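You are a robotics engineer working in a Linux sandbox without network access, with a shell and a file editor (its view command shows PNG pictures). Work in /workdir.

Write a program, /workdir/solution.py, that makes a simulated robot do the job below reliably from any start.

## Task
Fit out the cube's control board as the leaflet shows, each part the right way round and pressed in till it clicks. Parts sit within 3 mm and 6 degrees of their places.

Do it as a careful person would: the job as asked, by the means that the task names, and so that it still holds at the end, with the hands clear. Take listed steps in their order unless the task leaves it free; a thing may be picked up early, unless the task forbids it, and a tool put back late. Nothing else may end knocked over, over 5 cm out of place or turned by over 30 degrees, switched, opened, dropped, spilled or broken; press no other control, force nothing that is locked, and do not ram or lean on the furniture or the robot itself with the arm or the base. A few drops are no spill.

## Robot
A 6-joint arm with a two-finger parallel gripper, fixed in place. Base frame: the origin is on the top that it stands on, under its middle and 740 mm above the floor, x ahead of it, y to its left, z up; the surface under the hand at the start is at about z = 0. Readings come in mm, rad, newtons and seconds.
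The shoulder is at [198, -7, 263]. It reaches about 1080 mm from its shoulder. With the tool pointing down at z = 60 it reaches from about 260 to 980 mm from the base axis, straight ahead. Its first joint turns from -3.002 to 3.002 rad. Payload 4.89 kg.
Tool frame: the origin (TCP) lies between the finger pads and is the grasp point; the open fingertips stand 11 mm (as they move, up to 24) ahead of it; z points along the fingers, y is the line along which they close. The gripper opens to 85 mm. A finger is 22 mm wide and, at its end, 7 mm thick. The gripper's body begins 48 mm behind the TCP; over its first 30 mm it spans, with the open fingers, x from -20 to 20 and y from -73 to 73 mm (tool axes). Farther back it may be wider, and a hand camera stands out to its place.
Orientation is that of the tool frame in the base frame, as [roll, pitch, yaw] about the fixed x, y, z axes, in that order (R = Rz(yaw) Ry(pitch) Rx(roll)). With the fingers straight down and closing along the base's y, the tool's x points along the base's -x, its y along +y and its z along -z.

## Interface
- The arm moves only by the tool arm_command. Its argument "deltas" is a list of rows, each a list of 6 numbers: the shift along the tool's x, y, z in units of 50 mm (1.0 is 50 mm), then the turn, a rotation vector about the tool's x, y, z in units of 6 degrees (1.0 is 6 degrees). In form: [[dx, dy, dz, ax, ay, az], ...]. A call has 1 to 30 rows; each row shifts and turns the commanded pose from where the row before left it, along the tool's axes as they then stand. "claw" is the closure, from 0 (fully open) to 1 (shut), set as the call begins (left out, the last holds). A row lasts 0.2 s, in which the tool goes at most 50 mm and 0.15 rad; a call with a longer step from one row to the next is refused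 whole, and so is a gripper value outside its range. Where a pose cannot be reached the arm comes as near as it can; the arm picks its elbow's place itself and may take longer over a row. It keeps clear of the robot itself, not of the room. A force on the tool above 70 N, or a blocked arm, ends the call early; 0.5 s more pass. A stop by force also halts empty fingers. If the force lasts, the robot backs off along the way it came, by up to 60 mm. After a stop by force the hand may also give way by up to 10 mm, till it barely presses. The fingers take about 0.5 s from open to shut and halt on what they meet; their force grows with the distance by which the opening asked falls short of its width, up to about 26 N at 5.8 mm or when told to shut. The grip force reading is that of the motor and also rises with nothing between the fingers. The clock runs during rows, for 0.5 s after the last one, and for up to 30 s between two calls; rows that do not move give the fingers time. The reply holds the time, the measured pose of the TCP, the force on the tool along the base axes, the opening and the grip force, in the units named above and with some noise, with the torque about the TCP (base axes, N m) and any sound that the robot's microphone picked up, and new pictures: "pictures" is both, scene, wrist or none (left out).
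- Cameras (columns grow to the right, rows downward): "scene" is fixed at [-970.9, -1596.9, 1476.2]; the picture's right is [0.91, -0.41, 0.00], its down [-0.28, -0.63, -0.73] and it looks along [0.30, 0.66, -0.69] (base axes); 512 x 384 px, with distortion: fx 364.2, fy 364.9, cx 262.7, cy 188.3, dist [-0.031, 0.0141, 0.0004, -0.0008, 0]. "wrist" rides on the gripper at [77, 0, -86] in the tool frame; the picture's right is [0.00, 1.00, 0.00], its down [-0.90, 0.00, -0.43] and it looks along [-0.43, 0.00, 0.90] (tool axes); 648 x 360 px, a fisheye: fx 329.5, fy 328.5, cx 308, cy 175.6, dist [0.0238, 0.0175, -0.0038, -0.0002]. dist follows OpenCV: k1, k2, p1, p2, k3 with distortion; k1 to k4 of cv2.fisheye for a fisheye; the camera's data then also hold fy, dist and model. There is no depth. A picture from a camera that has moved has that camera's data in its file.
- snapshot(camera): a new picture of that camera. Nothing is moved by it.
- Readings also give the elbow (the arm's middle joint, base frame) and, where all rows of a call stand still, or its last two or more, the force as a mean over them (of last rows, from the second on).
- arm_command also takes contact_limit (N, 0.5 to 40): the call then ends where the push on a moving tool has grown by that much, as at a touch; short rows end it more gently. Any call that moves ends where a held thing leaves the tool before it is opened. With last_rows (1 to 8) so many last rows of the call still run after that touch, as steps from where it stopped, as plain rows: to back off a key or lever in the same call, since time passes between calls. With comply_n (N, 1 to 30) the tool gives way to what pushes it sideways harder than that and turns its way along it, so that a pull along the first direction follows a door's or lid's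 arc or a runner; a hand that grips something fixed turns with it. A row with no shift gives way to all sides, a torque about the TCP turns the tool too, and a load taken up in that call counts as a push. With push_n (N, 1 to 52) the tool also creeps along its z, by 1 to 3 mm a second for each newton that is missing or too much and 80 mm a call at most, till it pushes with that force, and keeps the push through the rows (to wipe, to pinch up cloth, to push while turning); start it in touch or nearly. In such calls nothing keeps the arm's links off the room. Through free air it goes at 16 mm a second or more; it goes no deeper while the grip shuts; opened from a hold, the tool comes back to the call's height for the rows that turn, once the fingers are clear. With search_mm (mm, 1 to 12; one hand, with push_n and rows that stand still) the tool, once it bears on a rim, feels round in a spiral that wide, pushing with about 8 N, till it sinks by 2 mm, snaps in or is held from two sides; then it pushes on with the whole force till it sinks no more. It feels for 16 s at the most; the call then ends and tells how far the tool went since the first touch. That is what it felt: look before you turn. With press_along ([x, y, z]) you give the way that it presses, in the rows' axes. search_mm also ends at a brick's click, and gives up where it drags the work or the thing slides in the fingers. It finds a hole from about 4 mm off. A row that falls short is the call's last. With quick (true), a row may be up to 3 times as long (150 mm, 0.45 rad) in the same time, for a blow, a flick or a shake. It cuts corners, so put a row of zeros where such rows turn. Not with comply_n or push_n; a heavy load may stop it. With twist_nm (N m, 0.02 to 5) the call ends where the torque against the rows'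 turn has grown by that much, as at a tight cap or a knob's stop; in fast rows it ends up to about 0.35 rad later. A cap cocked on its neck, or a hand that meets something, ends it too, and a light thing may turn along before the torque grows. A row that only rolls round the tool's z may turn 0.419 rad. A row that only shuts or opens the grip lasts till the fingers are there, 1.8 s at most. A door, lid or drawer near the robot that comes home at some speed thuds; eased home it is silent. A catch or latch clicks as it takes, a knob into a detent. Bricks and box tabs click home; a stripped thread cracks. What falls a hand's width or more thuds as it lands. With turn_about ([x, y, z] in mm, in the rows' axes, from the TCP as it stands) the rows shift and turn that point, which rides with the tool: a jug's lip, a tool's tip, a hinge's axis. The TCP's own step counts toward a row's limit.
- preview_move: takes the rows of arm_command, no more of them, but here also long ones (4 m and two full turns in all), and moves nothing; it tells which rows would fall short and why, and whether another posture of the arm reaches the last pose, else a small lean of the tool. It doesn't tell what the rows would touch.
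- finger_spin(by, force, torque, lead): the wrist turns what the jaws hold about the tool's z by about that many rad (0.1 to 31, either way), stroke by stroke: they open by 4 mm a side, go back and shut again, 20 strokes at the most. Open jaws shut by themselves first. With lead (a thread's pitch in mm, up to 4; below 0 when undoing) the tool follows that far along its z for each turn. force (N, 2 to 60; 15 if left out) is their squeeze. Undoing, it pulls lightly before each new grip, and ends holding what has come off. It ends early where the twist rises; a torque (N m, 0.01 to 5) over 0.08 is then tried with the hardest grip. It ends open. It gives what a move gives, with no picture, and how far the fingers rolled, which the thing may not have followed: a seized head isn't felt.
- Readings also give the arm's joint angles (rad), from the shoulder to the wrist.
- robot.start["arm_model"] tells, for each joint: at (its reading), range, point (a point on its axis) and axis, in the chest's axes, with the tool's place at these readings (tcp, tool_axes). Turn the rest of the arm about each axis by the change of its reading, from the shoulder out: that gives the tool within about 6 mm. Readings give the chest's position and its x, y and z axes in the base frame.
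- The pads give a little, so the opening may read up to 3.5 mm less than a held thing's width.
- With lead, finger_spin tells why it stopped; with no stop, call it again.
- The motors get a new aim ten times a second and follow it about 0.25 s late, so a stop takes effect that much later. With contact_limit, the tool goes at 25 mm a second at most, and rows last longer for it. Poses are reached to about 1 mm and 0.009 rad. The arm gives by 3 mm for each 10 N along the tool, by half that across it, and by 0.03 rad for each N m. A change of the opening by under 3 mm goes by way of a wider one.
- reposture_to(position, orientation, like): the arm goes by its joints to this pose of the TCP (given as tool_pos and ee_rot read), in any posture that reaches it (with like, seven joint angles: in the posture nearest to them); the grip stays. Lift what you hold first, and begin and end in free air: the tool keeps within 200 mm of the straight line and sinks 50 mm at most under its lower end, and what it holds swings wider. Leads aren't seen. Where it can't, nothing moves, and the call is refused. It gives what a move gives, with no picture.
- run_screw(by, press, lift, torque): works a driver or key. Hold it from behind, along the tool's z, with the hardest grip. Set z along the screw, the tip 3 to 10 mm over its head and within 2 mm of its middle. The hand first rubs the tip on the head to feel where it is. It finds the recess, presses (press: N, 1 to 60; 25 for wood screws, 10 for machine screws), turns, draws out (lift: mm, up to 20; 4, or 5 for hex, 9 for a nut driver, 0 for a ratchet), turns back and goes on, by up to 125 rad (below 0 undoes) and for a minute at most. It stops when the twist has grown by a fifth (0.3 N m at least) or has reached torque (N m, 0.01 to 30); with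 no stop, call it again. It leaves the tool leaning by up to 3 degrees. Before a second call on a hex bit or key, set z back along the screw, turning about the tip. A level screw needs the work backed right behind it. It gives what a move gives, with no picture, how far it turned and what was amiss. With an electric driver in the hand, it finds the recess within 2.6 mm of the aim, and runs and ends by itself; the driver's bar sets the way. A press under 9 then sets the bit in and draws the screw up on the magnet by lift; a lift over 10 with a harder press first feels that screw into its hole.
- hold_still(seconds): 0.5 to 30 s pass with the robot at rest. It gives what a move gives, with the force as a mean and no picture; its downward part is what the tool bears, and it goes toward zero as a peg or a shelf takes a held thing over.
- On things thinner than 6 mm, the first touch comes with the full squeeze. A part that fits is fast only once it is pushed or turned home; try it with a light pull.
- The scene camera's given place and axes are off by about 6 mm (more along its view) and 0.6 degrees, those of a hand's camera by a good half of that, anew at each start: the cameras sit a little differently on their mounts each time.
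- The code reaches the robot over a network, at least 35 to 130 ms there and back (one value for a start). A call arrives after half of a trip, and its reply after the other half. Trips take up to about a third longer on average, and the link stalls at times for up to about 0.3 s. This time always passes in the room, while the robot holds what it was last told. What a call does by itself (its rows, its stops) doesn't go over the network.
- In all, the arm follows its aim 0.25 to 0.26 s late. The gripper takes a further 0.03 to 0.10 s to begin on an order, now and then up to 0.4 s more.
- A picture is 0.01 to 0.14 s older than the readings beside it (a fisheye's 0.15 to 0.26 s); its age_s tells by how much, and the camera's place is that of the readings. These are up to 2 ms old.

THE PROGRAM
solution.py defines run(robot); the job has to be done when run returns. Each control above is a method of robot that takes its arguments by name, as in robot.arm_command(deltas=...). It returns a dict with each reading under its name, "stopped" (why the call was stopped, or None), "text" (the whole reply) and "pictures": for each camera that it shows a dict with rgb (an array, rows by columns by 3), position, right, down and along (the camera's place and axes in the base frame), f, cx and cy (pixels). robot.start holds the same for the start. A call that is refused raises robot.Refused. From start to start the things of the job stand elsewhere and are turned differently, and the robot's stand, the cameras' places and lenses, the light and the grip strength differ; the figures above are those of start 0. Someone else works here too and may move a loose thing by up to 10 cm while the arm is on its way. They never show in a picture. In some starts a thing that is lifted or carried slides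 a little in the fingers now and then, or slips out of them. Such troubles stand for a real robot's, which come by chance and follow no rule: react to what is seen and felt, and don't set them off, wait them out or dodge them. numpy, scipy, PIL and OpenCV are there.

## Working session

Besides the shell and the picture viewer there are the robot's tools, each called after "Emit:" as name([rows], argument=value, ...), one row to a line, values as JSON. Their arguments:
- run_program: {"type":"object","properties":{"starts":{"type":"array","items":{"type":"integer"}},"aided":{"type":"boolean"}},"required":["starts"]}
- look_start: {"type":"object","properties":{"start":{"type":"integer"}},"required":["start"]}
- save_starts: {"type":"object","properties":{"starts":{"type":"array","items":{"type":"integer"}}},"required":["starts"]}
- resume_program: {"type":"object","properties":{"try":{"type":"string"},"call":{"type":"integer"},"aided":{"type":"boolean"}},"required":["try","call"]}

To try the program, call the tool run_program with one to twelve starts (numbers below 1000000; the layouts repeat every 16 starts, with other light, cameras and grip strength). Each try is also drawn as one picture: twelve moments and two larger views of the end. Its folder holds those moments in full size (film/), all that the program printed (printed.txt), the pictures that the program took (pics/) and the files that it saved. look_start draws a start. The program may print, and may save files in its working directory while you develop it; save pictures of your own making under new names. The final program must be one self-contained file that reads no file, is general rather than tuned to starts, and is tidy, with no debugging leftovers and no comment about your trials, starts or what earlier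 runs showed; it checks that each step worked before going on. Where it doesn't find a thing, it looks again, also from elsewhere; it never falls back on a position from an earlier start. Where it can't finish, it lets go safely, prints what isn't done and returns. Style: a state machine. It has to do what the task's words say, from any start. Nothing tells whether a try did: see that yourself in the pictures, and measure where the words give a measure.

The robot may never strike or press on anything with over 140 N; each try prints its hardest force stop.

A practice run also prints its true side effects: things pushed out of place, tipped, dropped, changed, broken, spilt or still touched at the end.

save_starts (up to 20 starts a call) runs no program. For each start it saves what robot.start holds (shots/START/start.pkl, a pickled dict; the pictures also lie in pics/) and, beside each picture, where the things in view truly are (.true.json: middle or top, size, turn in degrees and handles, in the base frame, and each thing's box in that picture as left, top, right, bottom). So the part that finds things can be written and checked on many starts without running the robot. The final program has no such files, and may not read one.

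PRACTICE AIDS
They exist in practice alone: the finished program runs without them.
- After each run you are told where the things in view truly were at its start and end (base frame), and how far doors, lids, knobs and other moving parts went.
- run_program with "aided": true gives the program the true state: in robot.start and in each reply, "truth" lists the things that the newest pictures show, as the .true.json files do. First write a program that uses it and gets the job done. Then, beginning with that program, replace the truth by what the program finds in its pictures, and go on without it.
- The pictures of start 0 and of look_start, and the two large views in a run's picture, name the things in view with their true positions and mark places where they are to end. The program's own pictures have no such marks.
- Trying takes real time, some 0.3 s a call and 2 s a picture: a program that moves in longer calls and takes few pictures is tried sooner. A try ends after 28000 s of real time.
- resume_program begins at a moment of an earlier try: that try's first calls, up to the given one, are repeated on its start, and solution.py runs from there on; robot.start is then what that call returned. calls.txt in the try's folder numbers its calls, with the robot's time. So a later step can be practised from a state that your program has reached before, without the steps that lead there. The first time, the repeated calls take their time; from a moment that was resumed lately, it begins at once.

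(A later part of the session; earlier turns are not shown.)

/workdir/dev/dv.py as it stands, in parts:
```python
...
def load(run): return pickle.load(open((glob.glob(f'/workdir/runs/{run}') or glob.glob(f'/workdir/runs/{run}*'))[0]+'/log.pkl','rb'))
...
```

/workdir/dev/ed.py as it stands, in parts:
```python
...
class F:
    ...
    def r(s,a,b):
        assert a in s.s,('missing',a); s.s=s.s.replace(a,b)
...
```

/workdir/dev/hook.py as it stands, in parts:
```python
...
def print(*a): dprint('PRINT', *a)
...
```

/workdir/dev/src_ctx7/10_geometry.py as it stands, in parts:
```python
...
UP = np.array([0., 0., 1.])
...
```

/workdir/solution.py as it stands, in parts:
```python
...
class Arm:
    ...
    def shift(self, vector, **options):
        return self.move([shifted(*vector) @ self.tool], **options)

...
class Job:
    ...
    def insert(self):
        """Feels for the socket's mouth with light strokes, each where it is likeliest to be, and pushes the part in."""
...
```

```bash
cd /workdir && python - <<'E'
import sys
sys.path.insert(0,'/workdir/dev')
from ed import F
with F('90') as f:
    f.r("""            depth = (at_rim - arm.tool)[2, 3]
            if arm.latched or depth""", """            depth = (at_rim - arm.tool)[2, 3]
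            if arm.latched and kind.stiff:  # a module clicks a little before it is right down
                arm.shift(-UP * 9, step=1, limit=16)
            if arm.latched or depth""")
E
./build.sh && tail -5 solution.py && wc solution.py && cat src/10_geometry.py | head -40; tail -15 src/20_things.py; cat src/30_body.py
```

```text
        print('Not fitted: ' + ', '.join(left) if left else 'The board is fitted out.')


def run(robot):
    Job(robot).run()
  2240  14993 121115 solution.py
"""Fits out the cube's control board in the order of the leaflet.

A state machine (class Job, at the end) surveys the table with the wrist camera, calibrates that
camera on the board, and then takes each part through look, pick, carry, insert, press and check.
Lengths are in mm. A pose is a 4 x 4 matrix in the base frame unless its name says otherwise.
"""
import contextlib
import functools
import heapq
import itertools
from collections import Counter, namedtuple
from dataclasses import dataclass

import cv2
import numpy as np
from scipy.optimize import least_squares
from scipy.spatial import ConvexHull
from scipy.spatial.distance import cdist
from scipy.spatial.transform import Rotation

F32 = np.float32
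UP = np.array([0., 0., 1.])


# ------------------------------------------------------------------------------------ geometry

def shifted(x=0., y=0., z=0.):
    pose = np.eye(4)
    pose[:3, 3] = x, y, z
    return pose


def turned(axis, degrees):
    i, j = {'x': (1, 2), 'y': (2, 0), 'z': (0, 1)}[axis]
    c, s = np.cos(np.radians(degrees)), np.sin(np.radians(degrees))
    pose = np.eye(4)
    pose[i, i], pose[i, j], pose[j, i], pose[j, j] = c, -s, s, c
    return pose


PROCESSOR, GYRO, REGULATOR, DISPLAY, RADIO, DRIVER, FUSE, GREEN_BLOCK, RELAY, ORANGE_BLOCK, KNOB = KINDS


def moved(solid, x, y, z):
    return solid._replace(low=np.add(solid.low, (x, y, z)), high=np.add(solid.high, (x, y, z)))


BOARD = Shape(box('green', 290, 170, 15, BOARD_TOP), box('grey', 304, 184, 0, 5),
              *[moved(solid, *place, BOARD_TOP) for kind in KINDS for place in kind.places for solid in kind.socket.solids])
POCKETS = ([(FUSE, x, -45) for x in (-42, 0, 42)] + [(GREEN_BLOCK, x, 0) for x in (-42, 0, 42)]
           + [(ORANGE_BLOCK, -42, 45), (RELAY, 42, 45)])
HOLDER = Shape(box('tray', 128, 136, 0, HOLDER_TOP),
               *[moved(solid, x, y, 9)._replace(paint='tray') for kind, x, y in POCKETS for solid in kind.socket.solids[:-1]])
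LEAFLET = Shape(box('white', 420, 160, 0, 325, 0, 80))  # the panel and the space under it, from its front edge
LEAFLET_LEAN = turned('x', -35)


# ------------------------------------------------------------------------------- the robot's body

SHOULDER = np.array([60., 0., 263.])
UPPER_ARM, FOREARM, SIDESTEP, WRIST, HAND = 425., 392., 134., 100., 242.
JOINT_LOW = np.array([-2.4, -1.0, .25, -1.12, -2.75, -3.0])
JOINT_HIGH = np.array([2.4, 1.9, 2.83, 4.73, 2.75, 3.0])
CAMERA = shifted(77, 0, -86) @ turned('y', -25.5) @ turned('z', 90)
PLATE = box('black', 266, 345, 68, 100, 17, -39.5)
MAST_PLACE, MAST_RADIUS = np.array([-85., -168.]), 30
STAND = Shape(PLATE, rod('black', 225, 0, 68), rod('black', 2 * MAST_RADIUS, 100, 1200, *MAST_PLACE))
MAST_CENTRES = np.array([(*MAST_PLACE, z) for z in range(100, 700, 25)])


def arm_points(joints):
    """Elbow, forearm's end and wrist, and the axes of the last three joints, for one or many postures."""
    base, shoulder, elbow, first, second, _ = np.moveaxis(np.asarray(joints), -1, 0)[..., None]
    ahead = np.cos(base) * (1, 0, 0) + np.sin(base) * (0, 1, 0)
    side = np.cos(base) * (0, 1, 0) - np.sin(base) * (1, 0, 0)
    at_elbow = SHOULDER + UPPER_ARM * (np.sin(shoulder) * ahead + np.cos(shoulder) * UP)
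    at_end = at_elbow + FOREARM * (np.sin(shoulder + elbow) * ahead + np.cos(shoulder + elbow) * UP)
    pitch = shoulder + elbow - first
    back = np.sin(pitch) * UP - np.cos(pitch) * ahead
    along = np.cos(second) * side - np.sin(second) * (np.sin(pitch) * ahead + np.cos(pitch) * UP)
    return at_elbow, at_end, at_end + SIDESTEP * side - WRIST * back, side, back, along


def tool_pose(joints):
    _, _, wrist, _, back, along = arm_points(joints)
    roll = np.asarray(joints)[..., 5:]
    x = np.cos(roll) * back + np.sin(roll) * np.cross(along, back)
    pose = np.zeros(roll.shape[:-1] + (4, 4))
    pose[..., :3, :] = np.stack([x, np.cross(along, x), along, wrist + HAND * along], -1)
    pose[..., 3, 3] = 1
    return pose


def joints_for(pose, flip):
    """Joint angles for one or many tool poses, with the wrist bent one way (1) or the other (-1); NaN if none."""
    along, x = pose[..., :3, 2], pose[..., :3, 0]
    wrist = pose[..., :3, 3] - HAND * along - SHOULDER
    with np.errstate(invalid='ignore', divide='ignore'):
        base = np.arctan2(wrist[..., 1], wrist[..., 0]) - np.arcsin(SIDESTEP / length(wrist[..., :2]))
        ahead = np.stack([np.cos(base), np.sin(base), 0 * base], -1)
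        second = flip * np.arccos(along[..., 1] * ahead[..., 0] - along[..., 0] * ahead[..., 1])
        pitch = np.arctan2(-flip * (along * ahead).sum(-1), -flip * along[..., 2])
        out, height = (wrist * ahead).sum(-1) - WRIST * np.cos(pitch), wrist[..., 2] + WRIST * np.sin(pitch)
        elbow = np.arccos((out ** 2 + height ** 2 - UPPER_ARM ** 2 - FOREARM ** 2) / (2 * UPPER_ARM * FOREARM))
        shoulder = np.arctan2(out, height) - np.arctan2(FOREARM * np.sin(elbow), UPPER_ARM + FOREARM * np.cos(elbow))
        first = (shoulder + elbow - pitch + 1.9 - .6 * flip) % (2 * np.pi) - 1.9 + .6 * flip
    back = np.sin(pitch)[..., None] * UP - np.cos(pitch)[..., None] * ahead
    roll = np.arctan2(-(back * pose[..., :3, 1]).sum(-1), (back * x).sum(-1))
    return np.stack([base, shoulder, elbow, first, second, roll], -1)


def within_range(joints):
    """Whether the joints are within their ranges and the wrist is away from its straight position."""
    return ((joints > JOINT_LOW) & (joints < JOINT_HIGH)).all(-1) & (abs(joints[..., 4]) > .35)


def posture_for(pose):
    joints = joints_for(pose, 1)
    return joints if within_range(joints) else joints_for(pose, -1)


# The links as rows of balls: base column, shoulder, upper arm, elbow, forearm and three wrist links.
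LINKS = ([72] * 4, [72] * 2, [58] * 9, [66] * 2, [68, 62, 50] + [46] * 6, [52] * 3, [54] * 3, [50] * 4)
LINK_RADII = np.concatenate(LINKS).astype(float)
LINK_INDEX = np.repeat(np.arange(len(LINKS)), [len(link) for link in LINKS])


def link_centres(joints):
    elbow, end, wrist, side, back, along = arm_points(joints)
    shoulder = np.broadcast_to(SHOULDER, side.shape)
    spans = ((shoulder - 140 * UP, shoulder + 10 * UP), (shoulder + 80 * side, shoulder + 150 * side),
             (shoulder + 138 * side, elbow + 138 * side), (elbow + 150 * side, elbow + 75 * side),
             (elbow + 7 * side, end + 7 * side), (end - 12 * side, end + 90 * side),
             (end + SIDESTEP * side + 24 * back, wrist - 15 * back), (wrist - 20 * along, wrist + 100 * along))
    return np.concatenate([np.linspace(a, b, len(link), axis=-2) for (a, b), link in zip(spans, LINKS)], -2)


def fingertip(opening):
    """How far the fingertips stand ahead of the TCP."""
    return np.sqrt(57.5 ** 2 - (opening / 2 - 5.7) ** 2) - 33.2


def finger_solids(opening):
    """Pads, their brackets and the linkage of both fingers, in the tool frame."""
    tip, half = fingertip(opening), opening / 2
    pieces = [(11, half, half + 7.5, tip - 37.5, tip), (7.5, half + 7, half + 13, tip - 30, tip - 5.5),
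              (7.5, half + 7, half + 16, tip - 40, tip - 9), (13.5, half + 1, half + 20, tip - 52, tip - 36),
              (19.5, half + 1, half + 15, tip - 56, tip - 38)]
    for share in (0, .33, .67, 1):
        y, z = half + 25.5 + share * (30 - .85 * half), tip - 51 - share * (13 + tip + .5 * half)
        pieces.append((13.5, y - 7, y + 6.5, z - 9, z + 6))
        y, z = half + 7.5 + share * (5.7 - half), tip - 52 - share * (22 + tip)
        pieces.append((19.5, y - 7, y + 7, z - 7, z + 7))
    return [box('black', 2 * x, outer - inner, bottom, top, 0, side * (inner + outer) / 2)
            for x, inner, outer, bottom, top in pieces for side in (1, -1)]


PALM = (box('black', 76, 86, -140, -76), box('black', 20, 54, -130, -78, -44), box('black', 66, 36, -122, -80, 64))


@functools.lru_cache(maxsize=None)
def hand_balls(opening):
    """Points all over the hand, in the tool frame, each with the room that it is to be given."""
    fingers = finger_solids(opening)
    points = np.vstack([surface_points(solid, 4.5) for solid in fingers[:6]]
                       + [surface_points(solid, 14) for solid in fingers[6:] + list(PALM)])
    return points, np.clip((fingertip(opening) - 12 - points[:, 2]) / 14, 0, 6)


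@functools.lru_cache(maxsize=None)
def hand_outline(opening):
    """Fewer points of the hand, for the way through free air."""
    fingers = finger_solids(opening)
    return np.vstack([surface_points(solid, 30) for solid in fingers[:2] + fingers[6:12] + fingers[18:20] + list(PALM)])


def self_gaps(joints, hand):
    """The least room between the robot's own pieces, for each posture with its points of the hand."""
    def between(points, radii, links):
        balls = centres[:, links]
        squares = (points ** 2).sum(-1)[..., None] + (balls ** 2).sum(-1)[:, None] - 2 * points @ balls.swapaxes(1, 2)
        return ((np.sqrt(abs(squares)) - LINK_RADII[links]).min(-1) - radii).min(-1)

    centres, moving, wrist = link_centres(joints), LINK_INDEX >= 1, LINK_INDEX >= 5
    return np.min([(STAND.gaps(centres[:, moving]) - LINK_RADII[moving]).min(-1), STAND.gaps(hand).min(-1),
                   between(centres[:, wrist], LINK_RADII[wrist], LINK_INDEX <= 2), between(hand, 0, LINK_INDEX <= 4)], 0)
```

Emit:
run_program(starts=[3008,3009,3010,3011,3012,3013])

```text
start 3008: the program ran to its end; ended at 1299 s after 397 calls; force stops 0; side effects: none; picture: runs/039_start3008/film.png
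truly, at the start (base frame, mm): control board middle [300.0, -480.0, 19.0], turned -90.0 degrees; black processor module middle [224.0, -192.0, 7.0], turned 36.0 degrees; green regulator module middle [34.0, -428.0, 11.0], turned 64.0 degrees; purple gyro module middle [378.0, -272.0, 7.0], turned 97.0 degrees; blue radio module middle [328.0, -128.0, 7.0], turned -108.0 degrees; white display module middle [426.0, -91.0, 8.0], turned 124.0 degrees; red driver module middle [392.0, -195.0, 13.0], turned -21.0 degrees; red driver module middle [147.0, -234.0, 13.0], turned -48.0 degrees; red driver module middle [284.0, -265.0, 13.0], turned -58.0 degrees; yellow fuse middle [376.0, -700.0, 2.0], turned 127.0 degrees; yellow fuse middle [427.0, -414.0, 2.0], turned -37.0 degrees; yellow fuse middle [197.0, -713.0, 12.0], turned 106.0 degrees; green terminal block middle [80.0, -764.0, 12.0], turned 114.0 degrees; green terminal block middle [159.0, -713.0, 12.0], turned 11.0 degrees; green terminal block middle [444.0, -923.0, 7.0], turned -48.0 degrees; orange terminal block middle [184.0, -451.0, 7.0], turned 129.0 degrees
truly, at the end (base frame, mm): control board middle [300.0, -480.0, 19.0], turned -90.0 degrees; black processor module middle [286.0, -552.0, 24.0], turned -90.0 degrees; green regulator module middle [312.0, -502.0, 28.0], turned -90.0 degrees; purple gyro module middle [246.0, -502.0, 23.0], turned -89.0 degrees; blue radio module middle [346.0, -600.0, 24.0], turned -90.0 degrees; white display module middle [252.0, -599.0, 24.0], turned -90.0 degrees; red driver module middle [292.0, -404.0, 29.0], turned -90.0 degrees; red driver module middle [292.0, -450.0, 29.0], turned -90.0 degrees; red driver module middle [291.0, -358.0, 29.0],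 turned -91.0 degrees; yellow fuse middle [336.0, -449.0, 27.0], turned -90.0 degrees; green terminal block middle [367.0, -403.0, 29.0], turned -90.0 degrees; green terminal block middle [367.0, -449.0, 29.0], turned -90.0 degrees; orange terminal block middle [367.0, -501.0, 29.0], turned -90.0 degrees; teal relay middle [362.0, -551.0, 29.0], turned -90.0 degrees; grey knob middle [242.0, -450.0, 35.0], turned 76.0 degrees; grey knob middle [242.0, -404.0, 35.0], turned -113.0 degrees
The processor is in.
The gyro is in.
The regulator is in.
carry: stopped in row 15: the held thing left the tool; the commanded pose is now the measured one
The display is in.
The radio is in.
The driver is in.
The driver is in.
The driver is in.
The fuse is in.
release: the fuse does not stand in its socket
The fuse is in.
The fuse is in.
The green block is in.
The green block is in.
The green block is in.
The relay is in.
The orange block is in.
The knob is in.
The knob is in.
pick: the fingers did not get down beside the part
The knob is in.
The board is fitted out.

start 3009: the program ran to its end; ended at 1286 s after 392 calls; force stops 0; side effects: none; picture: runs/039_start3009/film.png
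truly, at the start (base frame, mm): control board middle [300.0, 420.0, 19.0], turned -90.0 degrees; black processor module middle [372.0, 769.0, 7.0], turned -88.0 degrees; green regulator module middle [253.0, 832.0, 11.0], turned -173.0 degrees; blue radio module middle [350.0, 857.0, 7.0], turned 6.0 degrees; white display module middle [513.0, 742.0, 8.0], turned 102.0 degrees; red driver module middle [309.0, 617.0, 13.0], turned 3.0 degrees; red driver module middle [393.0, 638.0, 13.0], turned -12.0 degrees; red driver module middle [306.0, 705.0, 13.0], turned 76.0 degrees; yellow fuse middle [252.0, 156.0, 16.0], turned 114.0 degrees; green terminal block middle [486.0, 42.0, 12.0], turned -7.0 degrees; green terminal block middle [388.0, 140.0, 7.0], turned -79.0 degrees; orange terminal block middle [507.0, 134.0, 7.0], turned 123.0 degrees; teal relay middle [425.0, 14.0, 13.0], turned 44.0 degrees; grey knob middle [395.0, 221.0, 8.0], turned 144.0 degrees; grey knob middle [517.0, 173.0, 8.0], turned 122.0 degrees; leaflet middle [559.0, 420.0, 133.0], turned -90.0 degrees
truly, at the end (base frame, mm): control board middle [299.0, 419.0, 19.0], turned -90.0 degrees; black processor module middle [286.0, 347.0, 24.0], turned -90.0 degrees; green regulator module middle [311.0, 397.0, 28.0], turned -90.0 degrees; purple gyro module middle [246.0, 397.0, 23.0], turned -90.0 degrees; blue radio module middle [346.0, 299.0, 24.0], turned -90.0 degrees; white display module middle [252.0, 300.0, 24.0], turned -89.0 degrees; red driver module middle [291.0, 541.0, 29.0], turned -90.0 degrees; red driver module middle [291.0, 495.0, 29.0], turned -90.0 degrees; red driver module middle [291.0, 449.0, 29.0], turned -89.0 degrees; green terminal block middle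 [366.0, 450.0, 29.0], turned -89.0 degrees; green terminal block middle [366.0, 496.0, 29.0], turned -90.0 degrees; green terminal block middle [366.0, 542.0, 29.0], turned -90.0 degrees; orange terminal block middle [366.0, 398.0, 29.0], turned -90.0 degrees; teal relay middle [362.0, 348.0, 29.0], turned -90.0 degrees; grey knob middle [241.0, 495.0, 35.0], turned 42.0 degrees; grey knob middle [241.0, 449.0, 35.0], turned 29.0 degrees
The processor is in.
The gyro is in.
The regulator is in.
The display is in.
The radio is in.
The driver is in.
The driver is in.
The driver is in.
The fuse is in.
carry: stopped in row 16: the held thing left the tool; the commanded pose is now the measured one
release: the fuse does not stand in its socket
The fuse is in.
The fuse is in.
The green block is in.
The green block is in.
carry: stopped in row 11: the held thing left the tool; the commanded pose is now the measured one
The green block is in.
The relay is in.
The orange block is in.
The knob is in.
The knob is in.
The knob is in.
The board is fitted out.

start 3010: the program ran to its end; ended at 1214 s after 389 calls; force stops 0; side effects: none; picture: runs/039_start3010/film.png
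truly, at the start (base frame, mm): control board middle [540.0, -262.0, 19.0], turned 45.0 degrees; black processor module middle [548.0, 50.0, 7.0], turned 76.0 degrees; green regulator module middle [328.0, 44.0, 11.0], turned -119.0 degrees; purple gyro module middle [433.0, 216.0, 7.0], turned -24.0 degrees; blue radio module middle [474.0, 297.0, 7.0], turned -21.0 degrees; white display module middle [247.0, -5.0, 8.0], turned -54.0 degrees; red driver module middle [410.0, 4.0, 13.0], turned 177.0 degrees; red driver module middle [331.0, -102.0, 13.0], turned -2.0 degrees; red driver module middle [392.0, -129.0, 13.0], turned 153.0 degrees; yellow fuse middle [911.0, -220.0, 2.0], turned -29.0 degrees; yellow fuse middle [634.0, -403.0, 2.0], turned -23.0 degrees; yellow fuse middle [596.0, -518.0, 2.0], turned -20.0 degrees; green terminal block middle [883.0, -251.0, 12.0], turned 97.0 degrees; green terminal block middle [888.0, -386.0, 7.0], turned -158.0 degrees; green terminal block middle [731.0, -215.0, 7.0], turned -77.0 degrees; orange terminal block middle [619.0, 16.0, 7.0], turned -162.0 degrees
truly, at the end (base frame, mm): control board middle [539.0, -262.0, 19.0], turned 45.0 degrees; black processor module middle [601.0, -221.0, 24.0], turned 45.0 degrees; green regulator module middle [547.0, -238.0, 28.0], turned 45.0 degrees; purple gyro module middle [593.0, -285.0, 23.0], turned 45.0 degrees; blue radio module middle [593.0, -144.0, 24.0], turned 45.0 degrees; white display module middle [658.0, -212.0, 24.0], turned 44.0 degrees; red driver module middle [458.0, -353.0, 29.0], turned 45.0 degrees; red driver module middle [524.0, -289.0, 29.0], turned 45.0 degrees; red driver module middle [491.0, -321.0, 29.0], turned 45.0 degrees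; yellow fuse middle [493.0, -257.0, 27.0], turned 45.0 degrees; yellow fuse middle [427.0, -322.0, 27.0], turned -133.0 degrees; yellow fuse middle [460.0, -290.0, 27.0], turned 42.0 degrees; green terminal block middle [405.0, -300.0, 29.0], turned 45.0 degrees; green terminal block middle [438.0, -268.0, 29.0], turned 44.0 degrees; green terminal block middle [471.0, -235.0, 29.0], turned 45.0 degrees; orange terminal block middle [508.0, -199.0, 29.0], turned 43.0 degrees
The processor is in.
The gyro is in.
carry: stopped in row 15: the held thing left the tool; the commanded pose is now the measured one
The regulator is in.
The display is in.
The radio is in.
The driver is in.
The driver is in.
The driver is in.
The fuse is in.
The fuse is in.
The fuse is in.
carry: stopped in row 9: the held thing left the tool; the commanded pose is now the measured one
The green block is in.
The green block is in.
The green block is in.
The relay is in.
The orange block is in.
carry: the part has slid too far in the fingers
The knob is in.
The knob is in.
carry: the part has slid too far in the fingers
The knob is in.
The board is fitted out.

start 3011: the program ran to its end; ended at 2627 s after 757 calls; force stops 1, the hardest at 70 N; side effects: none; picture: runs/039_start3011/film.png
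truly, at the start (base frame, mm): control board middle [270.0, -250.0, 19.0], turned 180.0 degrees; black processor module middle [563.0, -466.0, 7.0], turned 168.0 degrees; green regulator module middle [553.0, -273.0, 11.0], turned 45.0 degrees; purple gyro module middle [216.0, -94.0, 7.0], turned 91.0 degrees; blue radio module middle [667.0, -137.0, 7.0], turned 61.0 degrees; white display module middle [685.0, -348.0, 8.0], turned 139.0 degrees; red driver module middle [518.0, -390.0, 13.0], turned -122.0 degrees; red driver module middle [364.0, -72.0, 13.0], turned -111.0 degrees; red driver module middle [508.0, -143.0, 13.0], turned -172.0 degrees; yellow fuse middle [248.0, -45.0, 2.0], turned -24.0 degrees; yellow fuse middle [307.0, -88.0, 2.0], turned -154.0 degrees; yellow fuse middle [-142.0, -190.0, 2.0], turned 140.0 degrees; green terminal block middle [328.0, -373.0, 12.0], turned -104.0 degrees; green terminal block middle [176.0, -29.0, 7.0], turned -141.0 degrees; green terminal block middle [21.0, -259.0, 22.0], turned 114.0 degrees; orange terminal block middle [58.0, -388.0, 7.0], turned 19.0 degrees
truly, at the end (base frame, mm): control board middle [270.0, -249.0, 19.0], turned -180.0 degrees; black processor module middle [198.0, -235.0, 24.0], turned -180.0 degrees; green regulator module middle [248.0, -261.0, 28.0], turned -179.0 degrees; white display module middle [546.0, -240.0, 8.0], turned 0.0 degrees; red driver module middle [346.0, -240.0, 29.0], turned -180.0 degrees; red driver module middle [300.0, -241.0, 29.0], turned 180.0 degrees; red driver module middle [392.0, -240.0, 29.0], turned -179.0 degrees; yellow fuse middle [-142.0, -190.0, 2.0], turned 140.0 degrees; grey knob middle [-125.0, -293.0, 8.0], turned 159.0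 degrees; connector holder middle [3.0, -215.0, 9.0], turned 180.0 degrees; leaflet middle [253.0, -509.0, 133.0], turned -179.0 degrees
The processor is in.
The gyro is in.
The regulator is in.
The radio is in.
The driver is in.
The driver is in.
The driver is in.
pick: stopped in row 2: the force on the tool passed its limit at 70 N (the readings are from after the stop); the commanded pose is now the measured one
The fuse is in.
look: there is no free way
The fuse is in.
look: there is no free way
look: there is no free way
look: there is no free way
look: there is no free way
look: there is no free way
look: there is no free way
look: there is no free way
look: there is no free way
look: there is no free way
look: there is no free way
look: there is no free way
look: there is no free way
look: there is no free way
look: there is no free way
look: there is no free way
look: there is no free way
The green block is in.
The green block is in.
The green block is in.
The relay is in.
The orange block is in.
The knob is in.
pick: there is no free way
pick: there is no free way
pick: there is no free way
look: the knob is not where it was seen
search: the arm fell short of a pose
search: the arm fell short of a pose
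search: the arm fell short of a pose
look: there is no free way
look: there is no free way
look: there is no free way
look: there is no free way
look: there is no free way
look: there is no free way
look: there is no free way
look: there is no free way
look: there is no free way
look: there is no free way
look: there is no free way
look: there is no free way
look: there is no free way
look: there is no free way
look: there is no free way
look: there is no free way
look: there is no free way
look: there is no free way
look: there is no free way
look: there is no free way
look: there is no free way
look: there is no free way
look: there is no free way
look: there is no free way
look: there is no free way
look: there is no free way
look: there is no free way
look: there is no free way
look: there is no free way
look: there is no free way
look: there is no free way
look: there is no free way
look: there is no free way
look: there is no free way
look: there is no free way
look: there is no free way
look: there is no free way
look: there is no free way
look: there is no free way
look: there is no free way
look: there is no free way
look: there is no free way
look: there is no free way
look: there is no free way
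look: there is no free way
look: there is no free way
look: there is no free way
look: there is no free way
inspect: there is no free way
Not fitted: display, fuse, knob, knob

start 3012: the program ran to its end; ended at 983 s after 326 calls; force stops 0; side effects: none; picture: runs/039_start3012/film.png
truly, at the start (base frame, mm): control board middle [480.0, 300.0, 19.0], turned 0.0 degrees; black processor module middle [271.0, 322.0, 7.0], turned -13.0 degrees; green regulator module middle [215.0, 230.0, 11.0], turned 168.0 degrees; purple gyro module middle [197.0, 419.0, 7.0], turned -36.0 degrees; white display module middle [53.0, 423.0, 8.0], turned 38.0 degrees; red driver module middle [69.0, 244.0, 13.0], turned 115.0 degrees; red driver module middle [274.0, 206.0, 13.0], turned -147.0 degrees; red driver module middle [465.0, 120.0, 13.0], turned 163.0 degrees; yellow fuse middle [515.0, 427.0, 2.0], turned -123.0 degrees; yellow fuse middle [543.0, 123.0, 2.0], turned 21.0 degrees; yellow fuse middle [747.0, 319.0, 12.0], turned 10.0 degrees; green terminal block middle [704.0, 73.0, 12.0], turned 51.0 degrees; green terminal block middle [760.0, 92.0, 12.0], turned -138.0 degrees; green terminal block middle [789.0, 206.0, 7.0], turned -67.0 degrees; orange terminal block middle [486.0, 62.0, 7.0], turned -60.0 degrees; teal relay middle [857.0, 334.0, 13.0], turned 12.0 degrees
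truly, at the end (base frame, mm): control board middle [479.0, 300.0, 19.0], turned 0.0 degrees; black processor module middle [551.0, 286.0, 24.0], turned 0.0 degrees; green regulator module middle [501.0, 312.0, 28.0], turned 0.0 degrees; purple gyro module middle [501.0, 246.0, 23.0], turned 0.0 degrees; blue radio module middle [600.0, 346.0, 24.0], turned 0.0 degrees; white display module middle [599.0, 252.0, 24.0], turned 0.0 degrees; red driver module middle [449.0, 292.0, 29.0], turned 0.0 degrees; red driver module middle [403.0, 291.0, 29.0], turned 0.0 degrees; red driver module middle [357.0, 291.0, 29.0], turned 0.0 degrees; yellow fuse middle [449.0, 336.0, 27.0], turned 178.0 degrees; yellow fuse middle [357.0, 335.0, 27.0], turned -179.0 degrees; yellow fuse middle [403.0, 336.0, 27.0], turned -180.0 degrees; green terminal block middle [403.0, 366.0, 29.0], turned 0.0 degrees; green terminal block middle [449.0, 367.0, 29.0], turned 0.0 degrees; green terminal block middle [357.0, 366.0, 29.0], turned 0.0 degrees; orange terminal block middle [501.0, 367.0, 29.0], turned 0.0 degrees
The processor is in.
The gyro is in.
The regulator is in.
The display is in.
The radio is in.
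The driver is in.
The driver is in.
The driver is in.
The fuse is in.
The fuse is in.
The fuse is in.
The green block is in.
The green block is in.
The green block is in.
The relay is in.
The orange block is in.
The knob is in.
The knob is in.
The knob is in.
The board is fitted out.

start 3013: the program ran to its end; ended at 1122 s after 369 calls; force stops 0; side effects: none; picture: runs/039_start3013/film.png
truly, at the start (base frame, mm): control board middle [516.0, -134.0, 19.0], turned -49.0 degrees; black processor module middle [344.0, 39.0, 7.0], turned 3.0 degrees; green regulator module middle [287.0, -27.0, 11.0], turned -171.0 degrees; purple gyro module middle [383.0, 107.0, 7.0], turned -67.0 degrees; blue radio module middle [370.0, 179.0, 7.0], turned -161.0 degrees; white display module middle [459.0, 125.0, 8.0], turned -130.0 degrees; red driver module middle [491.0, 177.0, 13.0], turned 169.0 degrees; red driver module middle [432.0, 313.0, 13.0], turned 4.0 degrees; red driver module middle [410.0, -225.0, 13.0], turned 20.0 degrees; yellow fuse middle [831.0, -389.0, 2.0], turned 12.0 degrees; yellow fuse middle [407.0, -357.0, 2.0], turned -71.0 degrees; yellow fuse middle [897.0, -239.0, 2.0], turned 176.0 degrees; green terminal block middle [846.0, -220.0, 12.0], turned 86.0 degrees; green terminal block middle [929.0, -132.0, 7.0], turned -146.0 degrees; green terminal block middle [537.0, -339.0, 7.0], turned 56.0 degrees; orange terminal block middle [716.0, -227.0, 7.0], turned -30.0 degrees
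truly, at the end (base frame, mm): control board middle [516.0, -134.0, 19.0], turned -48.0 degrees; black processor module middle [553.0, -197.0, 24.0], turned -49.0 degrees; green regulator module middle [540.0, -142.0, 28.0], turned -49.0 degrees; purple gyro module middle [490.0, -186.0, 23.0], turned -48.0 degrees; blue radio module middle [631.0, -193.0, 24.0], turned -49.0 degrees; white display module middle [559.0, -255.0, 24.0], turned -48.0 degrees; red driver module middle [490.0, -116.0, 29.0], turned -49.0 degrees; red driver module middle [460.0, -82.0, 29.0], turned -48.0 degrees; red driver module middle [429.0, -48.0, 29.0], turned -48.0 degrees; yellow fuse middle [523.0, -87.0, 27.0], turned -47.0 degrees; green terminal block middle [516.0, -32.0, 29.0], turned -49.0 degrees; green terminal block middle [546.0, -67.0, 29.0], turned -48.0 degrees; orange terminal block middle [581.0, -106.0, 29.0], turned -50.0 degrees; teal relay middle [610.0, -146.0, 29.0], turned -48.0 degrees; grey knob middle [392.0, -81.0, 35.0], turned 153.0 degrees; grey knob middle [422.0, -115.0, 35.0], turned 76.0 degrees
The processor is in.
The gyro is in.
The regulator is in.
The display is in.
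The radio is in.
The driver is in.
The driver is in.
The driver is in.
The fuse is in.
The fuse is in.
The fuse is in.
The green block is in.
The green block is in.
The green block is in.
The relay is in.
The orange block is in.
The knob is in.
The knob is in.
The knob is in.
The board is fitted out.
```

View /workdir/runs/039_start3011/film.png

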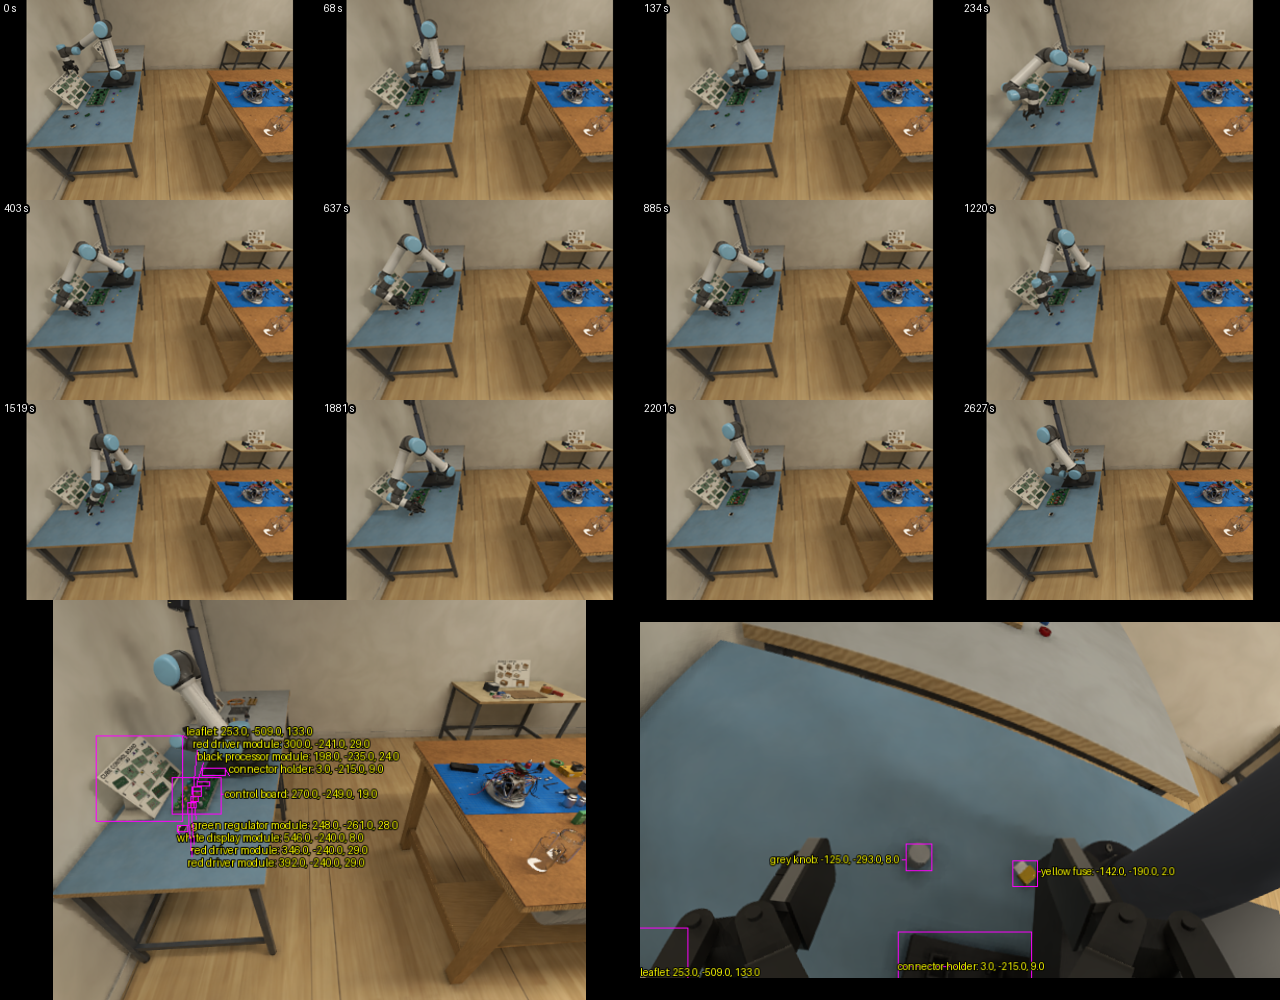

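```bash
cd /workdir/runs/039_start3011 && ls && grep -n -i "limit at\|passed" calls.txt | cut -c1-300; head -c 600 calls.txt; ls pics | wc -l
```

```text
calls.txt
film
film.png
pics
printed.txt
solution.py
1 2.0 s arm_command
2 8.1 s arm_command
3 15.6 s arm_command
4 18.7 s arm_command
5 25.2 s arm_command
6 32.5 s arm_command
7 33.8 s arm_command
8 41.3 s arm_command
9 45.3 s arm_command
10 53.5 s arm_command
11 58.7 s arm_command
12 61.5 s arm_command
13 67.9 s arm_command
14 69.1 s arm_command
15 87.3 s arm_command
16 102.4 s arm_command
17 110.9 s arm_command
18 114.3 s arm_command
19 118.5 s arm_command
20 119.9 s arm_command
21 121.5 s arm_command
22 122.9 s arm_command
23 129.7 s arm_command
24 131.5 s arm_command
25 133.5 s arm_command
26 136.9 s arm_command
27 138.1 s arm_command
28 13312
```

```bash
cd /workdir/runs/039_start3011 && ls pics | head -5 && cat pics/$(ls pics | grep json | sed -n 5p) | head -c 600; python - <<'E'
import json,glob,re,numpy as np
t={int(l.split()[0]):float(l.split()[1]) for l in open('calls.txt')}
for f in sorted(glob.glob('pics/*wrist.json')):
    n=int(re.findall(r'\d+',f)[0]); d=json.load(open(f))
    if 40<n<260: print(n,t.get(n),np.round(d['position']),np.round(d['along'],2))
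E
```

```text
000_scene.json
000_scene.png
000_wrist.json
000_wrist.png
002_wrist.json
{"position": [459.1, -217.8, 453.3], "right": [-0.3214, 0.9441, 0.0732], "down": [0.9052, 0.2836, 0.3167], "along": [0.2783, 0.1681, -0.9457], "f": 329.5, "cx": 308.0, "cy": 175.6, "fy": 328.5, "dist": [0.0238, 0.0175, -0.0038, -0.0002], "model": "fisheye", "age_s": 0.21}42 179.9 [ 297. -235.  138.] [-0.64 -0.01 -0.76]
49 199.7 [ 326. -158.  184.] [-0.43  0.31 -0.85]
53 209.3 [161. -93. 182.] [ 0.27  0.01 -0.96]
59 228.2 [ 249. -251.  182.] [-0.    0.27 -0.96]
66 262.4 [ 598. -348.  160.] [-0.22  0.37 -0.9 ]
68 265.6 [ 497. -328.  162.] [ 0.31  0.31 -0.9 ]
75 295.8 [ 324. -261.  160.] [-0.43  0.   -0.9 ]
82 314.6 [ 724. -230.  190.] [-0.11 -0.5  -0.86]
87 336.6 [ 608. -438.  105.] [ 0.57  0.66 -0.49]
98 367.9 [ 503. -176.  169.] [ 0.21 -0.37 -0.9 ]
99 378.7 [ 543. -119.  106.] [ 0.02 -0.87 -0.5 ]
112 425.0 [ 502. -176.  171.] [ 0.21 -0.37 -0.91]
113 426.4 [ 548. -119.  104.] [-0.01 -0.87 -0.49]
126 468.1 [ 502. -178.  169.] [ 0.22 -0.37 -0.9 ]
127 469.4 [ 545. -120.  106.] [ 0.01 -0.87 -0.5 ]
140 516.2 [ 501. -175.  170.] [ 0.21 -0.37 -0.9 ]
141 517.6 [ 541. -120.  105.] [ 0.02 -0.87 -0.5 ]
153 557.7 [ 502. -176.  170.] [ 0.21 -0.37 -0.91]
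155 563.7 [ 547. -120.  105.] [-0.   -0.87 -0.49]
167 604.5 [ 500. -177.  169.] [ 0.22 -0.37 -0.9 ]
168 605.7 [ 545. -122.  106.] [-0.   -0.87 -0.5 ]
180 645.1 [ 503. -177.  170.] [ 0.21 -0.37 -0.91]
181 646.5 [ 545. -120.  105.] [ 0.01 -0.87 -0.49]
193 686.3 [ 502. -177.  170.] [ 0.22 -0.37 -0.9 ]
195 701.4 [ 546. -122.  106.] [ 0.01 -0.87 -0.5 ]
207 740.3 [ 504. -174.  168.] [ 0.21 -0.37 -0.9 ]
208 744.5 [ 546. -117.  106.] [ 0.01 -0.87 -0.49]
220 784.5 [ 502. -177.  170.] [ 0.22 -0.37 -0.9 ]
221 785.9 [ 543. -120.  104.] [ 0.01 -0.87 -0.49]
233 826.6 [ 502. -174.  169.] [ 0.21 -0.38 -0.9 ]
234 827.8 [ 548. -121.  104.] [-0.02 -0.87 -0.49]
246 869.4 [ 503. -175.  169.] [ 0.21 -0.38 -0.9 ]
247 870.8 [ 543. -120.  106.] [ 0.01 -0.87 -0.5 ]
259 912.1 [ 502. -177.  170.] [ 0.22 -0.37 -0.9 ]
```

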